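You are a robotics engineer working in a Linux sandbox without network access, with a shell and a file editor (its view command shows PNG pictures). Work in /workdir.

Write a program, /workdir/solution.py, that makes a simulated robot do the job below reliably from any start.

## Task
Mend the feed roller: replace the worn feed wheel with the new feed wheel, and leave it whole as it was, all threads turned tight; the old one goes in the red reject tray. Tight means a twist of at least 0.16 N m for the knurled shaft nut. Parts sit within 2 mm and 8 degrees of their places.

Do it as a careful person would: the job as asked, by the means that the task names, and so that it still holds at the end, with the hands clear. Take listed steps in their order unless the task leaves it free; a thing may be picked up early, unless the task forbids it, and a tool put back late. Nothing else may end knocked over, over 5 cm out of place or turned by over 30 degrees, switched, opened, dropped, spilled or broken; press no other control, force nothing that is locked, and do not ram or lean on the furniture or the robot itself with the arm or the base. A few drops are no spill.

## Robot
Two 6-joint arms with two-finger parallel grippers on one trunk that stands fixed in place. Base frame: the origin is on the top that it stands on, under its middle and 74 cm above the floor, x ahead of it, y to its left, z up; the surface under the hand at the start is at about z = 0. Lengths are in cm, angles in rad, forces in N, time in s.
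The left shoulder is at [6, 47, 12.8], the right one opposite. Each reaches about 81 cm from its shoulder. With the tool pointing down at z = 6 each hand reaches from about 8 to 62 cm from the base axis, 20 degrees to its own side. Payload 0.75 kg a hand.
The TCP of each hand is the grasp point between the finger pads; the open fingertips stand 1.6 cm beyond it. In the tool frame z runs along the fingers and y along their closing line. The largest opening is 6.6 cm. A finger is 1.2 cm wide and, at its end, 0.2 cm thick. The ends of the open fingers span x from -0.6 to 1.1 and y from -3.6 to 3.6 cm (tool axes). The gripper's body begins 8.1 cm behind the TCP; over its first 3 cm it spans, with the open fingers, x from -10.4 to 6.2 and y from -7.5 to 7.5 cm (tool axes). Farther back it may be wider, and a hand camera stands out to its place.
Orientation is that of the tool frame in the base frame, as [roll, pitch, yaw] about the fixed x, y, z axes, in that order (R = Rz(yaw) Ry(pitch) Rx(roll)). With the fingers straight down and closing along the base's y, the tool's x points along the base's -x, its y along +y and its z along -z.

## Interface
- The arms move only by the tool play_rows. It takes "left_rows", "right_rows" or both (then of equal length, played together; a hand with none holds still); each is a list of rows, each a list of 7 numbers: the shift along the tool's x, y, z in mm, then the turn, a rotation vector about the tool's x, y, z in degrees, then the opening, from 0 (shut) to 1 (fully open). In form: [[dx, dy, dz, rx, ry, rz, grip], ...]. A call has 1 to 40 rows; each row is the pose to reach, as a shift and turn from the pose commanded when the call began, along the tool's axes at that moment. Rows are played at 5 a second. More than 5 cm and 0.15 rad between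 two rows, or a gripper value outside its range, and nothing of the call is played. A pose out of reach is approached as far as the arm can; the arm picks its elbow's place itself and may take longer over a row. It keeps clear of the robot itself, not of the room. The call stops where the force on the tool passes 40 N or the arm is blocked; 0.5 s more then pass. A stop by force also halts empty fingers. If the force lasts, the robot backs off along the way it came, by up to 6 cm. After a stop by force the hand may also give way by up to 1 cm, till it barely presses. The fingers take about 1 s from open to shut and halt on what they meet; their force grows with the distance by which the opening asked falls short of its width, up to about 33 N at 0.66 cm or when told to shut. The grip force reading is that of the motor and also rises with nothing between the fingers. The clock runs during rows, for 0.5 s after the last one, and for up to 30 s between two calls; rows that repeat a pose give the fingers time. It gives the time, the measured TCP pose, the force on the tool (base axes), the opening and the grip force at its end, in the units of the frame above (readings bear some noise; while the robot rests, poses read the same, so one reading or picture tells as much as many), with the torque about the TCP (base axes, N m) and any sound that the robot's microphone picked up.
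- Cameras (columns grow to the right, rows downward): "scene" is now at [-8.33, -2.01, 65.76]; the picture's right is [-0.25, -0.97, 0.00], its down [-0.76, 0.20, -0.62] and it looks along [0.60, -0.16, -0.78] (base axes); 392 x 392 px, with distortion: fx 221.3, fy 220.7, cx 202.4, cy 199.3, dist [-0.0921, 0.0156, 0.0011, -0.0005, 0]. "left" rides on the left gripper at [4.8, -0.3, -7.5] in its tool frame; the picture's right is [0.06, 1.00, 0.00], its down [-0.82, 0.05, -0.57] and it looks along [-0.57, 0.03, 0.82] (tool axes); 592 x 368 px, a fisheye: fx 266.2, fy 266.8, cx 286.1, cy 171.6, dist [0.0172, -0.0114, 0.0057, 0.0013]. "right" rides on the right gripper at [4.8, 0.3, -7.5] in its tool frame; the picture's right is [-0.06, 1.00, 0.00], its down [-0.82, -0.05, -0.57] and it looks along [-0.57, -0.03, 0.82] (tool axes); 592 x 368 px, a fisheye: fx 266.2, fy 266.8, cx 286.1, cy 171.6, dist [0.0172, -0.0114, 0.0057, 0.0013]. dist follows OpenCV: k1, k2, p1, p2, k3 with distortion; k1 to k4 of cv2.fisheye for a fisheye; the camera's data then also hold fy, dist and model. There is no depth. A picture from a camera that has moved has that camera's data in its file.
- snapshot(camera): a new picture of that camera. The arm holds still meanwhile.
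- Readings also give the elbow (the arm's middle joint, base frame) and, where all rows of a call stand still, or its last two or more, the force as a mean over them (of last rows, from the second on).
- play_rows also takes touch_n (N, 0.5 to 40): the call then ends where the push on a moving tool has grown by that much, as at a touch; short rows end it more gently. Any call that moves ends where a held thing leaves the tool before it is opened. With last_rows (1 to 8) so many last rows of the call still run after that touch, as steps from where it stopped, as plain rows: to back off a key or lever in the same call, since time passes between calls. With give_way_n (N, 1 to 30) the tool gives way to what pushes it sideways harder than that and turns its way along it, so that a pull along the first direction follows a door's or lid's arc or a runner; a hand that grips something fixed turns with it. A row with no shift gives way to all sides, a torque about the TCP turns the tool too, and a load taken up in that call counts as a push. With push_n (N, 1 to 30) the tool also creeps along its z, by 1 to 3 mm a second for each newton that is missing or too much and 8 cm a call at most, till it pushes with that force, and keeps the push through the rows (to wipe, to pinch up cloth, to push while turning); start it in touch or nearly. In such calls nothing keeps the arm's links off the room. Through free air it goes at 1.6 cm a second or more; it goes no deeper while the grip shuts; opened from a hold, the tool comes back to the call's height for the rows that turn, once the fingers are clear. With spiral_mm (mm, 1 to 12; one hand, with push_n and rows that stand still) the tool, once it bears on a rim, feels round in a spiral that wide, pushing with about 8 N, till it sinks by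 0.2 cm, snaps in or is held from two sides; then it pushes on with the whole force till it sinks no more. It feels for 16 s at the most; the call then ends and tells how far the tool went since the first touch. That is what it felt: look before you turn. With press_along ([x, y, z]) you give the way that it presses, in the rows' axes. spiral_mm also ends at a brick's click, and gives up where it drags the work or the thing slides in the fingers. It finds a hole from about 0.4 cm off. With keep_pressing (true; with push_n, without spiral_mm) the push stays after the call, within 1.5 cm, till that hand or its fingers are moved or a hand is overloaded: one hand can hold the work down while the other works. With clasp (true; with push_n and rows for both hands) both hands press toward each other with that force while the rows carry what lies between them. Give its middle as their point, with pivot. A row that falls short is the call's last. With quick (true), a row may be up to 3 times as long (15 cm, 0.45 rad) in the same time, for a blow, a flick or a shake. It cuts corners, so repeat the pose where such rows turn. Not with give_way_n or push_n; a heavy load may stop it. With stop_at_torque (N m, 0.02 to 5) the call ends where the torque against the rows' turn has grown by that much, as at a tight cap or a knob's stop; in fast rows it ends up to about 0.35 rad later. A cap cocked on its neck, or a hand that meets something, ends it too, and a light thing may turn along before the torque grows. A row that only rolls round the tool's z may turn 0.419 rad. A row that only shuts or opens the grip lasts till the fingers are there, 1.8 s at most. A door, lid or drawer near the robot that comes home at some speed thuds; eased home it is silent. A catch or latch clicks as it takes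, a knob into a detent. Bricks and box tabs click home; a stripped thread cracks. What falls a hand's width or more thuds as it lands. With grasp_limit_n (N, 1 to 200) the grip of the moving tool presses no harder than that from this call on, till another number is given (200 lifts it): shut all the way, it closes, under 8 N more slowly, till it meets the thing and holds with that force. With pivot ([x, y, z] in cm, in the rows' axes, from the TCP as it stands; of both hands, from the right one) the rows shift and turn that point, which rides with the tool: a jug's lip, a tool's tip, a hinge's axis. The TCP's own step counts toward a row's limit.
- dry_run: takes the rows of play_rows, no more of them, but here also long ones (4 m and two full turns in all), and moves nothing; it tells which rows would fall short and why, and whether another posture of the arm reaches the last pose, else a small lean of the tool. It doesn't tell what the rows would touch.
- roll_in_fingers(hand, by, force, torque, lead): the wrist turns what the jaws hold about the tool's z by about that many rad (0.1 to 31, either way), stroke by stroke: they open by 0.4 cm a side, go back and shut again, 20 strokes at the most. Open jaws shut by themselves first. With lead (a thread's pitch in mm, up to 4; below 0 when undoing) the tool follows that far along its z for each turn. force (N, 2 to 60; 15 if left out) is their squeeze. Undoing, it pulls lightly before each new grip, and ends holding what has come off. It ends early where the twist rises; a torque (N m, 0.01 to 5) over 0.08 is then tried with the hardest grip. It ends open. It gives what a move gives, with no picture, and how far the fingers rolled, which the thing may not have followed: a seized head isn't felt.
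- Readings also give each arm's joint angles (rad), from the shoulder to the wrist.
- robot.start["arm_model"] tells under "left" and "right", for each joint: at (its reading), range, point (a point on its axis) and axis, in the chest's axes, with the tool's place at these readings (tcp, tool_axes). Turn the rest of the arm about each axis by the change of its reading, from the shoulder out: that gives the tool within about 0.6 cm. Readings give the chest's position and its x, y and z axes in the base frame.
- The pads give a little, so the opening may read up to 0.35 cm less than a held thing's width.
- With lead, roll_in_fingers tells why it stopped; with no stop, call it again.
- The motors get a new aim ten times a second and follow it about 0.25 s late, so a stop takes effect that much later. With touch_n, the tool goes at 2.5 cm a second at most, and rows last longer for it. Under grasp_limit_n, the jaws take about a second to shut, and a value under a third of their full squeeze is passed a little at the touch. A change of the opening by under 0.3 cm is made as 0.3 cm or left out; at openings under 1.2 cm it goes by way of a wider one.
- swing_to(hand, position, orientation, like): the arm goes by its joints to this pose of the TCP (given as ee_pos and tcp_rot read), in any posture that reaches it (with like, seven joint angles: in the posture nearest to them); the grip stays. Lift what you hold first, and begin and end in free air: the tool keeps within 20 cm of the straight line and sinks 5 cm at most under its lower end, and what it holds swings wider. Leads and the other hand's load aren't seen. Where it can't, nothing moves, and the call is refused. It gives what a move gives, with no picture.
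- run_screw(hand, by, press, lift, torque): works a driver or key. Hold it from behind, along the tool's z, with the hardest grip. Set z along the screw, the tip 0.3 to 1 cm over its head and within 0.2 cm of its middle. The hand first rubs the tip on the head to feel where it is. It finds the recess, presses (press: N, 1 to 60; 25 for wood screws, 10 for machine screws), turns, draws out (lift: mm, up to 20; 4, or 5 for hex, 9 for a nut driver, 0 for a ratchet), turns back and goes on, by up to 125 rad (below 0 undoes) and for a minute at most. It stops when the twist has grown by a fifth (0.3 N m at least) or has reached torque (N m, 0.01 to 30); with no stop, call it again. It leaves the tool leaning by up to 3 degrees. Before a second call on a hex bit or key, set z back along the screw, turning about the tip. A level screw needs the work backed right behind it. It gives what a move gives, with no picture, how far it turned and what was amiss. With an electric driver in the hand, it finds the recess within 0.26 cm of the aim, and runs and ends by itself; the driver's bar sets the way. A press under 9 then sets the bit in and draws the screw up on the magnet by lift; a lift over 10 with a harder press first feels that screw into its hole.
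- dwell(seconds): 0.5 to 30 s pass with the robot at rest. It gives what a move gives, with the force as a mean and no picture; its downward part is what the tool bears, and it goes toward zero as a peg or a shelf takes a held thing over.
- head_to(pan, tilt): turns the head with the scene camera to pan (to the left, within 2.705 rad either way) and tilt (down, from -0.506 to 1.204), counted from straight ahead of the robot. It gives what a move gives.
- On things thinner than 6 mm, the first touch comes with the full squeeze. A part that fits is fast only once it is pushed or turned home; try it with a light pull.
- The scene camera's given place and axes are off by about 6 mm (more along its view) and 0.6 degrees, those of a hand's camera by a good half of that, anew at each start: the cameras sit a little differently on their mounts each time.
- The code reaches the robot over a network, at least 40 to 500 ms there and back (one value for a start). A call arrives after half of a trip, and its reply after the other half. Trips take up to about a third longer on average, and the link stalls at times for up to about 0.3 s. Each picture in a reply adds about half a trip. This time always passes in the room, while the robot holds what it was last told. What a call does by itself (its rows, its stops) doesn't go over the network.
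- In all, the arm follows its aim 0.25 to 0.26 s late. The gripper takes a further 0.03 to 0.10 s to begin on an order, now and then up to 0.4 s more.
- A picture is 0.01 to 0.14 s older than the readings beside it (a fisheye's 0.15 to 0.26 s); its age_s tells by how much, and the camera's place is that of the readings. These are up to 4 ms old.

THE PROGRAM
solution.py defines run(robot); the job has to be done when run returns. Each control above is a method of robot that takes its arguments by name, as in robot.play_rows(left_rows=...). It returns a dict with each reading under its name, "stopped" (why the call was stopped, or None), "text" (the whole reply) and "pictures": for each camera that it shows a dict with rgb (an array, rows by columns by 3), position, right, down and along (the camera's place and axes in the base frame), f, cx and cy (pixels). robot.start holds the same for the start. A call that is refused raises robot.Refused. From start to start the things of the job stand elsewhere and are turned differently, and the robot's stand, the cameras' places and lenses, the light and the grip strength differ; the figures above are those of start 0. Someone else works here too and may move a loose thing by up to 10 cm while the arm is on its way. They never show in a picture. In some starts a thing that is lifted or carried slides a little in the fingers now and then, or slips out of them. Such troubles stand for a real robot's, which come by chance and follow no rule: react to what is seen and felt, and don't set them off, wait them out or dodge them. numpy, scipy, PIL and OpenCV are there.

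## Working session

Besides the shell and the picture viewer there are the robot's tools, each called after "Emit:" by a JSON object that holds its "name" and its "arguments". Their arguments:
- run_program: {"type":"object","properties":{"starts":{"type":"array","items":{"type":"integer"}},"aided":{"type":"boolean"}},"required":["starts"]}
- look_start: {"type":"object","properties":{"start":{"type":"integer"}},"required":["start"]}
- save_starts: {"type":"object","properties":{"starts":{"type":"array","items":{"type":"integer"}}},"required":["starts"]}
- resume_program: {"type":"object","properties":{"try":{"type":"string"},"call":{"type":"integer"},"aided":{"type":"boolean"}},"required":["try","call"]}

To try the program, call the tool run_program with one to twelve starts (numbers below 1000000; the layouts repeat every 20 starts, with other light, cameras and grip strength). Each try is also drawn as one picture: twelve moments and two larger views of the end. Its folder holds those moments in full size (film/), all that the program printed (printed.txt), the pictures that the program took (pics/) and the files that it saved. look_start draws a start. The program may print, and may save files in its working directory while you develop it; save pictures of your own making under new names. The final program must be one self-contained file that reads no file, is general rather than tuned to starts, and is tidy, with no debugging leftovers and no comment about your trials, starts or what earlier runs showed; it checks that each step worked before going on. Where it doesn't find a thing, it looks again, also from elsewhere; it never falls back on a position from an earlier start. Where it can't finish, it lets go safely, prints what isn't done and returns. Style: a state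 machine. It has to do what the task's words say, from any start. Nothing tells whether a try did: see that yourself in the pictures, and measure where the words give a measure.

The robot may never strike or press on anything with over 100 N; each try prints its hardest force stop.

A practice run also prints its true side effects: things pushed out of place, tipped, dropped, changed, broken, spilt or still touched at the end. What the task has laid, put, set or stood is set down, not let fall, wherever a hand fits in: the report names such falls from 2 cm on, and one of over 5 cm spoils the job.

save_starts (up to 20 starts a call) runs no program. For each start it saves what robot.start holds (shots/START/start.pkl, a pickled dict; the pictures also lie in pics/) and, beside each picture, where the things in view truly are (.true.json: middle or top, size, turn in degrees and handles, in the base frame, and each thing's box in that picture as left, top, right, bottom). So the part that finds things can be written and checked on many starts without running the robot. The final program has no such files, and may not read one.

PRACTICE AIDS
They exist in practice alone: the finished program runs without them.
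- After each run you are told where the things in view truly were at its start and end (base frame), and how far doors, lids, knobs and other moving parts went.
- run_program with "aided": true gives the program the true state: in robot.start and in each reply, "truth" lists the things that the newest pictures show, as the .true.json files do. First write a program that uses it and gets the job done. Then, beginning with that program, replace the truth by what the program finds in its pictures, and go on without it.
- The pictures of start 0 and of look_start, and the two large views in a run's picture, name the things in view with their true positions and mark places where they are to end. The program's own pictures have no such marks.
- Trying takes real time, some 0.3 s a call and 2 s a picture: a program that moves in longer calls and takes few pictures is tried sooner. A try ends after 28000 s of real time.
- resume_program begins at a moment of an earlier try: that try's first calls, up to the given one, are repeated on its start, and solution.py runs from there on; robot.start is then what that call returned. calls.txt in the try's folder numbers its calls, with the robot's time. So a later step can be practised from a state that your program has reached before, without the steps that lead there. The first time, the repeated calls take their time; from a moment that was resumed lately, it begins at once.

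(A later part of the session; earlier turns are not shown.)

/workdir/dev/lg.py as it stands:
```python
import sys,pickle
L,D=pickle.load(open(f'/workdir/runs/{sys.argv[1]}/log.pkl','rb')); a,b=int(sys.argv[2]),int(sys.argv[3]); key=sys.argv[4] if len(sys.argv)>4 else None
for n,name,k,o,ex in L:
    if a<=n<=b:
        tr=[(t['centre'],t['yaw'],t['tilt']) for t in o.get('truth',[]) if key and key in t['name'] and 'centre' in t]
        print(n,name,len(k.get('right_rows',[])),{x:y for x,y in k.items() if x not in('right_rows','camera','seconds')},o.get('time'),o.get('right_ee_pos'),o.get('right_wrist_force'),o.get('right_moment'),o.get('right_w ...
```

```bash
cd /workdir; grep -v "^ \[" runs/020_start0/printed.txt | cut -c1-165 | head -72; python3 dev/lg.py 020_start0 349 358 "shaft nut" | cut -c1-260
```

```text
== 203 PUT_ON feed wheel t=381.2 real=0
209 hold feed wheel 0.95 71 [-0.02  0.03 20.95] yaw 179.8 tilt [0.61 0.91] H [-0.46 -0.02  1.1 ] err [-0.02  0.03 -0.05] yawerr 0.8 ttilt 1
209 sight 0.84 87 tip [-0.09  0.08  0.05]
211 step 17.45 part [ 0.05 -0.01 18.03] yaw 179.9 F [5.0, 4.4, 1.6] Mz 0.04 w 4.77   err [ 0.05 -0.11  0.03] yawerr 0.9 ttilt 1
212 step 14.75 part [-0.01 -0.03 15.17] yaw -179.8 F [-0.9, -2.9, -1.4] Mz 0.01 w 4.77   err [-0.01 -0.03 -0.03] yawerr 0.2 ttilt 1
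213 seat part [ 0.07 -0.03  9.96] yaw -179.7 F [4.3, 2.7, 22.2] Mz 0.16 w 4.8   err [ 0.07 -0.03 -0.04] yawerr 0.3 ttilt 0
215 hold feed wheel 0.48 36 [ 0.04 -0.    9.95] yaw 169.5 tilt [0.56 0.08] H [-0.43 -0.02  1.09] err [ 0.04 -0.   -0.05] yawerr -10.5 ttilt 0
== 217 CHOOSE feed wheel t=413.0 real=26
== 217 FETCH spacer t=413.0 real=26
217 plan spacer (np.float64(2.0), np.float64(0.5907382812323471), np.float64(0.0)) 
221 lying spacer 0.57 37 [-10.07 -16.33   0.73] yaw 30.0 tilt [ 0.   -0.01]  err [ 0.03 -0.03 -0.07] yawerr 0.0 ttilt 0
226 hold spacer 0.98 60 [-10.09 -16.27   3.82] yaw 29.7 tilt [-0.21 -0.09] H [0.06 0.01 1.15] err [ 0.11  0.03 -0.08] yawerr 0.0 ttilt 0
== 226 PUT_ON spacer t=426.1 real=34
230 hold spacer 0.95 58 [-0.17 -0.02 21.47] yaw 14.6 tilt [-0.7  -0.88] H [0.06 0.   1.16] err [ 0.03 -0.02 -0.03] yawerr 0.0 ttilt 1
230 sight 0.90 95 tip [-0.07 -0.    0.07]
232 step 17.45 part [-0.01  0.03 17.95] yaw 14.8 F [3.9, 4.7, 1.5] Mz 0.02 w 2.88   err [ 0.09 -0.07 -0.05] yawerr 0.0 ttilt 0
233 step 14.75 part [ 0.11 -0.02 14.98] yaw 14.3 F [1.0, -0.2, 2.0] Mz -0.04 w 2.88   err [ 0.11 -0.02 -0.02] yawerr 0.0 ttilt 0
234 seat part [ 0.06  0.   11.51] yaw 14.9 F [0.9, -0.1, 15.1] Mz 0.0 w 2.88   err [ 0.06  0.   -0.09] yawerr 0.0 ttilt 0
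237 hold spacer 0.31 18 [ 0.03  0.05 11.61] yaw 14.9 tilt [1.02 0.13] H [0.1  0.02 1.07] err [0.03 0.05 0.01] yawerr 0.0 ttilt 0
== 239 CHOOSE spacer t=450.3 real=59
== 239 FETCH feed wheel t=450.3 real=59
239 plan feed wheel (np.float64(1.8691003061004252), np.float64(1.5636441593989425), np.float64(0.0)) 
242 lying feed wheel 0.91 73 [-8.71 10.77  1.14] yaw 90.0 tilt [-0.07  0.06]  err [ 0.09 -0.03 -0.06] yawerr 1.0 ttilt 0
247 hold feed wheel 1.00 73 [-8.74 10.85  4.17] yaw 89.9 tilt [-0.45  0.79] H [-0.02  0.01  0.98] err [ 0.06  0.05 -0.03] yawerr -0.1 ttilt 0
== 247 PUT_ON feed wheel t=463.4 real=68
250 hold feed wheel 0.97 70 [ 0.05 -0.05 21.02] yaw 0.3 tilt [ 0.39 -0.18] H [0.02 0.01 0.94] err [ 0.05 -0.05  0.02] yawerr 0.3 ttilt 1
250 sight 0.80 78 tip [-0.06  0.03  0.08]
252 step 17.45 part [-0.06  0.07 17.91] yaw -0.0 F [4.9, 5.4, -0.1] Mz -0.03 w 4.86   err [ 0.04 -0.03  0.01] yawerr 1.0 ttilt 1
253 step 14.75 part [ 0.   -0.08 15.13] yaw -0.1 F [-0.6, -1.2, -0.8] Mz -0.01 w 4.86   err [ 0.   -0.08  0.03] yawerr 0.9 ttilt 1
254 seat part [ 0.05 -0.03 13.59] yaw -0.0 F [0.7, -0.9, 14.9] Mz 0.04 w 4.86   err [ 0.05 -0.03 -0.01] yawerr 1.0 ttilt 1
256 hold feed wheel 0.58 42 [ 0.02 -0.01 13.6 ] yaw -0.3 tilt [0.49 0.18] H [0.04 0.01 0.92] err [ 0.02 -0.01 -0.  ] yawerr 0.7 ttilt 1
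== 258 CHOOSE feed wheel t=485.4 real=87
== 258 FETCH bearing t=485.4 real=87
258 plan bearing (np.float64(2.0), np.float64(1.0830421787327773), np.float64(0.0)) 
261 lying bearing 0.96 81 [-17.28  -1.24   0.53] yaw 59.3 tilt [-0.   -0.03]  err [ 0.02 -0.04 -0.07] yawerr 0.0 ttilt 0
266 hold bearing 0.67 52 [-17.33  -1.24   3.58] yaw 59.1 tilt [ 0.13 -1.24] H [0.06 0.06 1.22] err [ 0.07 -0.04 -0.02] yawerr 0.0 ttilt 0
== 266 PUT_ON bearing t=498.1 real=95
270 hold bearing 0.71 55 [-0.06 -0.13 21.06] yaw 15.2 tilt [-0.36 -0.66] H [0.08 0.06 1.24] err [-0.06 -0.03  0.06] yawerr 0.0 ttilt 1
270 sight 0.65 72 tip [-0.02  0.01  0.07]
272 step 17.45 part [-0.02  0.04 17.74] yaw 15.5 F [3.9, 4.3, 1.1] Mz -0.02 w 3.39   err [-0.02 -0.06  0.04] yawerr 0.0 ttilt 1
273   felt part [-0.03 -0.03 17.32] yaw 15.4 F [2.0, 4.2, 0.4] Mz 0.02 w 3.39   err [-0.03 -0.03  0.02] yawerr 0.0 ttilt 1
274 seat part [ 0.   -0.05 15.43] yaw 15.6 F [-0.4, -1.7, 14.2] Mz 0.02 w 3.39   err [ 0.   -0.05  0.03] yawerr 0.0 ttilt 1
276 hold bearing 0.54 43 [ 0.07 -0.01 15.31] yaw 15.6 tilt [-0.63  0.36] H [0.05 0.04 1.33] err [ 0.07 -0.01 -0.09] yawerr 0.0 ttilt 1
== 278 CHOOSE bearing t=519.7 real=112
== 278 FETCH sprocket t=519.7 real=112
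278 plan sprocket (np.float64(1.8691003061004252), np.float64(0.019583483233696297), np.float64(0.0)) 
281 lying sprocket 0.92 126 [ -2.07 -12.97   0.85] yaw -0.7 tilt [ 0.1  -0.03]  err [0.13 0.03 0.05] yawerr 2.3 ttilt 0
286 hold sprocket 0.91 73 [ -2.06 -13.05   3.87] yaw -0.8 tilt [0.68 0.3 ] H [-0.05  0.02  1.43] err [ 0.04 -0.05  0.07] yawerr 2.2 ttilt 0
== 286 PUT_ON sprocket t=531.5 real=119
289 hold sprocket 0.72 58 [-0.07 -0.01 21.28] yaw -0.0 tilt [-0.58 -0.77] H [-0.06  0.01  1.45] err [ 0.03 -0.01  0.08] yawerr 2.0 ttilt 1
289 sight 0.51 41 tip [ 0.   -0.01  0.  ]
291 step 17.45 part [-0.05  0.03 18.38] yaw 0.0 F [2.9, 4.0, 5.7] Mz 0.02 w 2.88   err [ 0.05 -0.07  0.08] yawerr 2.0 ttilt 1
292   felt part [ 0.01 -0.08 17.43] yaw -0.1 F [5.6, 6.7, -0.4] Mz 0.0 w 2.88   err [ 0.01 -0.08  0.03] yawerr 0.9 ttilt 1
293 seat part [ 0.04 -0.06 16.79] yaw 0.0 F [0.8, -1.1, 13.3] Mz 0.0 w 2.88   err [ 0.04 -0.06 -0.01] yawerr 2.0 ttilt 0
295 hold sprocket 0.74 58 [ 0.02 -0.02 16.83] yaw 0.6 tilt [ 0.39 -0.15] H [-0.03  0.01  1.42] err [ 0.02 -0.02  0.03] yawerr 2.6 ttilt 0
== 297 CHOOSE sprocket t=551.0 real=135
== 297 FETCH nut t=551.0 real=135
297 plan nut (np.float64(1.6727507652510631), np.float64(2.332980348642563), np.float64(0.0)) 
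300 lying nut 0.61 30 [-11.21   4.92   0.62] yaw 158.9 tilt [ 0.02 -0.03]  err [ 0.09  0.02 -0.08] yawerr 0.0 ttilt 0
305 hold nut 0.81 35 [-11.21   5.03   3.66] yaw 158.8 tilt [-0.16 -0.53] H [-0.03  0.01  1.17] err [-0.01  0.03 -0.14] yawerr 0.0 ttilt 0
== 305 SCREW_ON nut t=565.8 real=144
309 hold nut 0.90 38 [ 0.14  0.05 20.73] yaw -148.0 tilt [-0.59 -0.13] H [0.01 0.02 1.13] err [ 0.04 -0.05 -0.07] yawerr 0.0 ttilt 1
311 over part [ 0.07 -0.02 19.56] yaw -148.1 F [3.5, 2.0, 1.1] Mz 0.01 w 2.91   err [-0.03 -0.12 -0.04] yawerr 0.0 ttilt 0
312 press part [-0.01 -0.08 19.05] yaw -148.0 F [4.1, 2.8, 2.3] Mz 0.0 w 2.91   err [-0.01 -0.08 -0.05] yawerr 0.0 ttilt 0
313 turned 1 part [-0.01 -0.07 19.  ] yaw 154.8 F [-4.3, -4.0, 1.0] Mz 0.04 w 2.91   err [-0.01 -0.07  0.  ] yawerr 0.0 ttilt 0
314 turned 2 part [ 0.   -0.04 19.  ] yaw 97.8 F [4.2, 5.4, -2.6] Mz 0.03 w 2.91   err [ 0.   -0.04 -0.  ] yawerr 0.0 ttilt 0
315 turned 3 part [ 0.03 -0.03 18.96] yaw 40.2 F [5.2, 4.3, -0.9] Mz 0.01 w 2.91   err [ 0.03 -0.03 -0.04] yawerr 0.0 ttilt 0
316 turned 4 part [ 0.05 -0.05 18.94] yaw -17.2 F [3.3, 4.0, 5.6] Mz 0.03 w 2.91   err [ 0.05 -0.05 -0.06] yawerr 0.0 ttilt 0
317 turned 5 part [ 0.03 -0.09 18.87] yaw -74.5 F [-2.4, -4.1, 0.7] Mz -0.01 w 2.91   err [ 0.03 -0.09 -0.03] yawerr 0.0 ttilt 0
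318 pull [-0.    0.01  0.01] part [ 0.02 -0.09 18.88] yaw -74.8 F [-3.3, -4.3, -6.2] Mz 0.01 w 2.91   err [ 0.02 -0.09 -0.02] yawerr 0.0 ttilt 0
324 stroke 0 None part [-0.05 -0.08 18.9 ] yaw 74.2 F [-4.5, -5.0, 0.7] Mz 0.03 w 2.82   err [-0.05 -0.08  0.1 ] yawerr 0.0 ttilt 0
329 stroke 1 None part [-0.07 -0.05 18.75] yaw 74.2 F [5.2, 2.4, 0.2] Mz 0.02 w 2.91   err [-0.07 -0.05  0.05] yawerr 0.0 ttilt 0
349 play_rows 25 {'stop_at_torque': 0.12} 664.4 [39.4, -14.33, 19.71] [0.5, -0.1, 0.3] [0.2, 0.1, -0.13] 2.85 32.8 stopped in row 13 (right hand): the torque grew by the amount asked; the commanded pose is now the measured one  [([39.6, -14.5, 18.3], 11.0, 0)]
350 play_rows 2 {} 665.5 [39.41, -14.34, 19.7] [0.2, 0.5, 1.1] [0.08, -0.03, 0.14] 2.85 32.8   [([39.6, -14.5, 18.3], 11.0, 0)]
351 play_rows 2 {} 666.5 [39.4, -14.34, 19.7] [1.0, 0.8, 1.3] [0.02, 0.0, 0.15] 2.82 33.1   [([39.6, -14.5, 18.3], 8.0, 0)]
352 play_rows 2 {} 667.6 [39.4, -14.35, 19.7] [1.5, 0.8, 1.3] [0.04, -0.03, 0.22] 2.82 33.3   [([39.6, -14.5, 18.3], 6.0, 0)]
353 play_rows 2 {} 668.7 [39.4, -14.36, 19.7] [1.3, 1.7, 2.3] [0.01, 0.06, 0.24] 2.82 33.5   [([39.6, -14.5, 18.3], 3.0, 0)]
354 play_rows 2 {} 669.8 [39.39, -14.36, 19.7] [0.7, 1.0, 2.2] [0.07, 0.01, 0.28] 2.82 33.2   [([39.6, -14.5, 18.3], 0.0, 0)]
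355 play_rows 2 {} 670.8 [39.39, -14.37, 19.7] [-0.2, -0.8, 0.2] [0.06, -0.02, 0.32] 2.82 33.1   [([39.6, -14.5, 18.3], -2.0, 0)]
356 play_rows 2 {} 672.1 [39.37, -14.38, 19.7] [-1.3, -1.2, -1.1] [0.06, -0.06, 0.05] 4.61 0.0   [([39.6, -14.5, 18.3], -2.0, 0)]
357 play_rows 4 {} 673.5 [39.34, -14.42, 23.59] [-3.5, -3.8, -2.3] [0.02, -0.08, 0.03] 4.61 0.0   [([39.6, -14.5, 18.3], -2.0, 0)]
```

View /workdir/runs/020_start0/film.png

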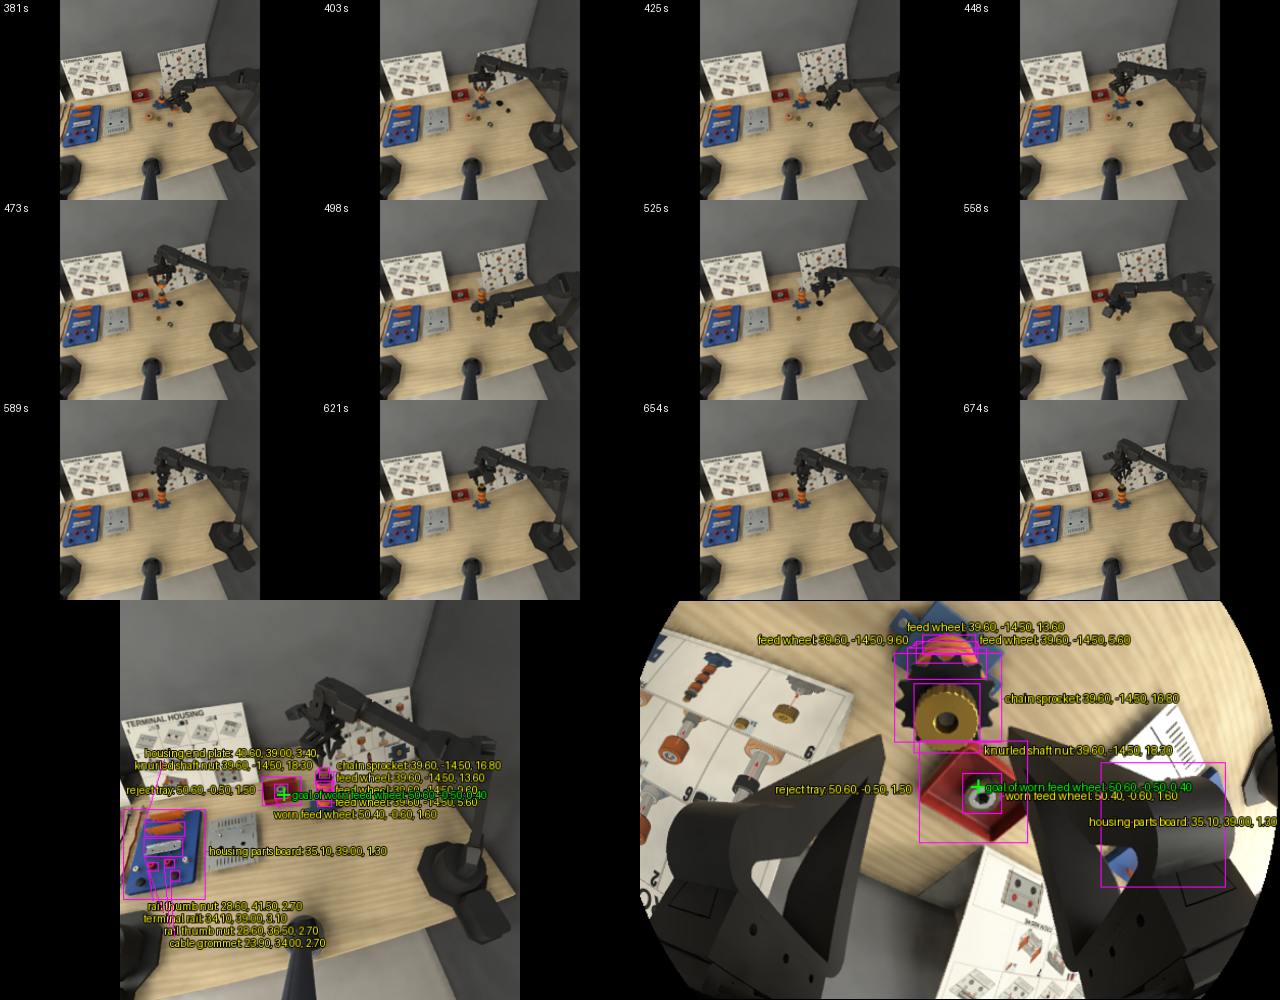

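```bash
cd /workdir; ls; wc -l src/* dev/*; cat src/a_head.py src/b_vision.py
```

```text
dev
pics
runs
shots
solution.py
src
start0
    69 src/a_head.py
   201 src/b_vision.py
   218 src/c_things.py
   305 src/d_arm.py
   571 src/f_job.py
    45 dev/ba1.py
    45 dev/ba2.py
    24 dev/base.py
    12 dev/base2.py
    27 dev/cam.py
   103 dev/core0.py
    14 dev/e1.py
    15 dev/e2.py
    21 dev/e3.py
    14 dev/e4.py
    15 dev/e5.py
    11 dev/e6.py
    17 dev/e7.py
    32 dev/e8.py
    21 dev/e9.py
    48 dev/kfit.py
    32 dev/kin.py
    38 dev/lab.py
    33 dev/leads.py
     6 dev/lg.py
     5 dev/mk.sh
    16 dev/mont.py
     4 dev/tail.py
    10 dev/trk.py
   126 dev/vis.py
    75 dev/z_dev.py
  2173 total
"""Mends the feed roller: takes the stack off its shaft down to the worn wheel, lays that wheel in
the reject tray, and builds the stack up again with the new wheel. Lengths are in cm, angles in rad.
"""
import copy
import math
from dataclasses import dataclass
from enum import Enum, auto

import cv2
import numpy as np
from scipy import ndimage
from scipy.optimize import least_squares
from scipy.spatial.transform import Rotation

# ---------------------------------------------------------------- poses, as 4 x 4 matrices

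UP = np.array([0.0, 0.0, 1.0])
inv = np.linalg.inv
norm = np.linalg.norm
rad = math.radians


def unit(v):
    return v / np.maximum(norm(v, axis=-1, keepdims=True), 1e-12)


def wrap(angle, period=2 * math.pi):
    return (angle + period / 2) % period - period / 2


def pose(shift=(0, 0, 0), turn=(0, 0, 0)):
    """The pose with this origin and rotation vector."""
    result = np.eye(4)
    result[:3, :3] = cv2.Rodrigues(np.array(turn, float))[0]
    result[:3, 3] = shift
    return result


def upright(x, y, z, yaw=0.0):
    return pose((x, y, z), (0, 0, yaw))


def shifted(frame, by):
    return pose(by) @ frame


def moved(frame, step):
    """The frame after a shift and a turn (six numbers) along its own axes."""
    return frame @ pose(step[:3], step[3:])


def step_between(first, second):
    """The step by which moved() takes the first frame to the second."""
    change = inv(first) @ second
    return np.r_[change[:3, 3], Rotation.from_matrix(change[:3, :3]).as_rotvec()]


def apply(frame, points):
    return np.asarray(points) @ frame[:3, :3].T + frame[:3, 3]


def yaw_of(frame):
    return math.atan2(frame[1, 0] - frame[0, 1], frame[0, 0] + frame[1, 1])


def tilt_of(frame):
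    return math.acos(min(1.0, frame[2, 2]))


# ---------------------------------------------------------------- pictures


def soft(value, width):
    return 0.5 + 0.5 * np.tanh(value / (2 * width))


def sample(image, pixels):
    """The image's values at a 2-d array of pixel positions."""
    return cv2.remap(image, pixels.astype(np.float32), None, cv2.INTER_LINEAR, borderMode=cv2.BORDER_REPLICATE)


class Picture:
    """A picture of the hand's fisheye camera, with colours taken relative to the bench top's."""

    def __init__(self, shot, bench=None):
        self.focal = np.array([shot["f"], shot["fy"]])
        self.middle = np.array([shot["cx"], shot["cy"]])
        self.distortion = np.r_[shot["dist"][::-1], 1.0]
        self.rgb = shot["rgb"].astype(np.float32)
        self.hidden = np.zeros(self.rgb.shape[:2], np.float32)
        log = np.log(cv2.GaussianBlur(self.rgb, (0, 0), 0.7) + 4)
        colour = np.dstack([log[..., 0] - log[..., 1], log[..., 1] - log[..., 2], log.mean(-1)])
        alike = (abs(colour - (WOOD if bench is None else bench)) < (0.13, 0.13, 0.6)).all(-1)
        self.bench = np.median(colour[alike], 0) if alike.sum() > 2000 else WOOD
        red, yellow, light = np.moveaxis(colour - self.bench, -1, 0)
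        warm = red + yellow
        self.maps = {name: np.float32(image) for name, image in {
            "blue": soft(-warm - 0.58, 0.06) * soft(light + 1.9, 0.1),
            "orange": soft(red - 0.28, 0.04) * soft(yellow - 0.2, 0.06),
            "red": soft(red - 0.45, 0.06) * soft(0.2 - yellow, 0.06),
            "gold": soft(0.28 - red, 0.04) * soft(yellow - 0.22, 0.05),
            "wood": soft(0.11 - abs(red), 0.015) * soft(0.13 - abs(yellow - 0.02), 0.015) * soft(light + 0.9, 0.1),
            "black": soft(-light - 0.75, 0.1) * soft(0.06 - red, 0.03) * soft(-yellow, 0.04),
            "grey": soft(light + 0.85, 0.1) * soft(0.05 - red, 0.03) * soft(-yellow - 0.12, 0.03),
            "brown": soft(-light - 0.4, 0.1) * soft(0.17 - np.hypot(red - 0.15, yellow + 0.05), 0.03),
            "dark": -light,
            "any": np.dstack([3 * red, 3 * yellow, 2 * light]),
        }.items()}

    def project(self, points):
        """Pixel positions of points given in the camera's frame."""
        off_axis = np.maximum(np.hypot(points[..., 0], points[..., 1]), 1e-9)
        angle = np.arctan2(off_axis, points[..., 2])
        scale = angle * np.polyval(self.distortion, angle**2) / off_axis
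        return self.middle + self.focal * points[..., :2] * scale[..., None]

    def shows(self, pixels):
        """Which pixels lie within the picture and its image circle, and not behind a finger."""
        inside = ((pixels > 4) & (pixels < np.array(self.hidden.shape[::-1]) - 5)).all(-1)
        inside &= norm(pixels - self.middle, axis=-1) < IMAGE_CIRCLE
        return inside & (sample(self.hidden, pixels.reshape(len(pixels), -1, 2)).reshape(inside.shape) < 0.5)

    def edge_strength(self, paint, pixels, normals, offsets):
        """How much the paint falls off along each normal, at offsets half a pixel apart."""
        along = np.arange(offsets[0] - 2.5, offsets[-1] + 2.6, 0.5)
        profile = sample(self.maps[paint], pixels[:, None] + along[:, None] * normals[:, None])
        mean = ndimage.uniform_filter1d(profile, 5, axis=1)
        fall = mean[:, 2:-8] - mean[:, 8:-2]
        return norm(fall, axis=-1) if fall.ndim == 3 else fall

    def find_edges(self, paints, pixels, normals, reach):
        """The distance to the paint's edge along each normal, and whether there is one."""
        offsets = np.arange(-reach, reach + 0.1, 0.5)
        strength = np.zeros((len(pixels), len(offsets)))
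        for paint in set(paints):
            rows = paints == paint
            strength[rows] = self.edge_strength(paint, pixels[rows], normals[rows], offsets)
        best = (np.tanh(strength) * np.exp(-0.35 * (offsets / reach) ** 2)).argmax(1)
        distance = offsets[best]
        for _ in range(2):
            across = distance[:, None] + np.arange(-3, 3.1, 0.5)
            colours = sample(self.rgb, pixels[:, None] + across[..., None] * normals[:, None])
            inner, change = colours[:, :3].mean(1), colours[:, -3:].mean(1) - colours[:, :3].mean(1)
            share = ((colours - inner[:, None]) * change[:, None]).sum(-1) / ((change**2).sum(-1) + 1e-6)[:, None]
            distance = distance + np.clip(0.5 * (0.5 - share[:, 2:-2]).sum(1), -1.5, 1.5)
        return distance, strength[np.arange(len(best)), best] > 0.35


WOOD = np.array([0.11, 0.27, 4.9])
IMAGE_CIRCLE = 280

# ---------------------------------------------------------------- shapes, and fitting them to pictures

ANGLES = np.arange(720) * math.pi / 360


def disc(radius):
    return np.full(len(ANGLES), float(radius))


def polygon(distances, first=0.0):
    """The radius in each direction of a polygon whose sides face evenly spaced directions."""
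    facing = first + np.arange(len(distances)) * 2 * math.pi / len(distances)
    return (np.array(distances) / np.maximum(np.cos(ANGLES[:, None] - facing), 1e-6)).min(1)


def trace(radii, count):
    """Evenly spaced points and their tangents along an outline, leaving out its corners."""
    line = np.stack([radii * np.cos(ANGLES), radii * np.sin(ANGLES), 0 * radii], 1)
    ahead, behind = np.roll(line, -2, 0) - line, line - np.roll(line, 2, 0)
    length = np.cumsum(norm(ahead, axis=1))
    chosen = np.searchsorted(length, (np.arange(count) + 0.5) * length[-1] / max(count, 1))
    chosen = chosen[(unit(ahead) * unit(behind)).sum(1)[chosen] > 0.9]
    return line[chosen], unit(ahead + behind)[chosen]


class Solid:
    """An upright piece of one paint, with an outline and perhaps a bore."""

    def __init__(self, outline, bottom, top, paint, bore=None, rounding=0.0, counts=(48, 32)):
        self.outline, self.bottom, self.top, self.paint = outline, bottom, top, paint
        self.bore = disc(0) if bore is None else bore
        points, tangents, inward, radius = [], [], [], []
        for radii, count, curve in ((outline, counts[0], rounding), (self.bore, counts[1] * (bore is not None), 0)):
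            line, along = trace(radii, count)
            for height, side in ((top, UP), (bottom, -UP)):
                points.append(line + height * UP)
                tangents.append(along)
                inward.append(-curve * (np.cross(along, UP) + side))
                radius.append(np.full(len(line), curve))
        self.points, self.tangents, self.inward, self.radius = map(np.concatenate, (points, tangents, inward, radius))

    def raised(self, height):
        other = copy.copy(self)
        other.bottom, other.top, other.points = self.bottom + height, self.top + height, self.points + height * UP
        return other

    def hit(self, eye, rays):
        """How far each ray goes from the eye till it meets the piece."""
        heights = np.linspace(self.top, self.bottom, 12)
        distance = (heights - eye[2]) / np.where(abs(rays[:, 2:]) < 1e-6, 1e-6, rays[:, 2:])
        x, y = eye[0] + distance * rays[:, :1], eye[1] + distance * rays[:, 1:2]
        direction = np.rint(np.arctan2(y, x) * 360 / math.pi).astype(int)
        radius = np.hypot(x, y)
        inside = (radius < self.outline[direction]) & (radius >= self.bore[direction]) & (distance > 0)
        return np.where(inside, distance, np.inf).min(1)


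def visible_edges(solids, eye):
    """The rim points where the eye sees one paint end: places, outward normals and paints."""
    owner = np.concatenate([np.full(len(s.points), i) for i, s in enumerate(solids)])
    points, tangents, inward, radius = (np.concatenate([getattr(s, name) for s in solids])
                                        for name in ("points", "tangents", "inward", "radius"))
    paints = np.array([s.paint for s in solids] + [""])
    distance = norm(points - eye, axis=1)
    normals = unit(np.cross(tangents, points - eye))

    def met(offset):
        rays = unit(points - eye + offset * distance[:, None] * normals)
        hits = np.array([s.hit(eye, rays) for s in solids])
        return np.where(np.isfinite(hits.min(0)), hits.argmin(0), -1), hits.min(0)
    (left, left_depth), (right, right_depth) = met(0.006), met(-0.006)
    keep = ((left == owner) | (right == owner)) & (paints[left] != paints[right])
    keep &= np.minimum(left_depth, right_depth) > distance - 0.5
    normals *= np.where(left == owner, -1, 1)[:, None]
    keep &= met(0.001)[0] != owner
    return (points + inward + radius[:, None] * normals)[keep], normals[keep], paints[owner[keep]]


@dataclass
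class Fit:
    """A thing's pose in the camera's frame, how well the edges pin it down, and the share found."""
    pose: np.ndarray
    information: np.ndarray
    support: float
    count: int


def fit_edges(picture, edges, guess, spread, reaches=(10, 6, 4, 2, 2), start=None):
    """Moves a model from a guessed pose till its edges lie on the picture's. `edges` gives them for
    a place of the eye; `spread` says how far the guess may be off along the model's six axes."""
    current = guess if start is None else start
    prior = np.diag(1 / np.array(spread) ** 2)
    for reach in reaches:
        points, normals, paints = edges(inv(current)[:3, 3])
        if len(points) > 0:
            shown = picture.shows(picture.project(apply(current, points)))
            points, normals, paints = points[shown], normals[shown], paints[shown]
        if len(points) < 12:
            return Fit(current, np.zeros((6, 6)), 0.0, 0)
        pixels = picture.project(apply(current, points))
        slopes = np.stack([picture.project(apply(current, points + 1e-4 * axis)) - pixels for axis in np.eye(3)], -1) * 1e4
        along = unit(np.einsum("nij,nj->ni", slopes, np.cross(normals, points - inv(current)[:3, 3])))
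        across = np.stack([along[:, 1], -along[:, 0]], 1)
        across *= np.sign(np.einsum("ni,nij,nj->n", across, slopes, normals))[:, None]
        distance, found = picture.find_edges(paints, pixels, across, reach)
        gradient = np.einsum("ni,nij->nj", across, slopes)
        jacobian = np.c_[gradient, np.cross(points, gradient)]
        step = np.zeros(6)
        for scale in reach / np.array([2, 4, 6, 8]) + 0.25:
            weight = found / (1 + ((distance - jacobian @ step) / scale) ** 2) ** 2 / (0.5 + reach / 4) ** 2
            information = jacobian.T @ (jacobian * weight[:, None])
            step = np.linalg.solve(information + prior,
                                   jacobian.T @ (weight * distance) - prior @ step_between(guess, current))
        current = moved(current, step)
    close = found & (abs(distance - jacobian @ step) < 0.7)
    picture.debug = (pixels, across, distance, found, close)
    return Fit(current, information, close.mean(), int(close.sum()))
```

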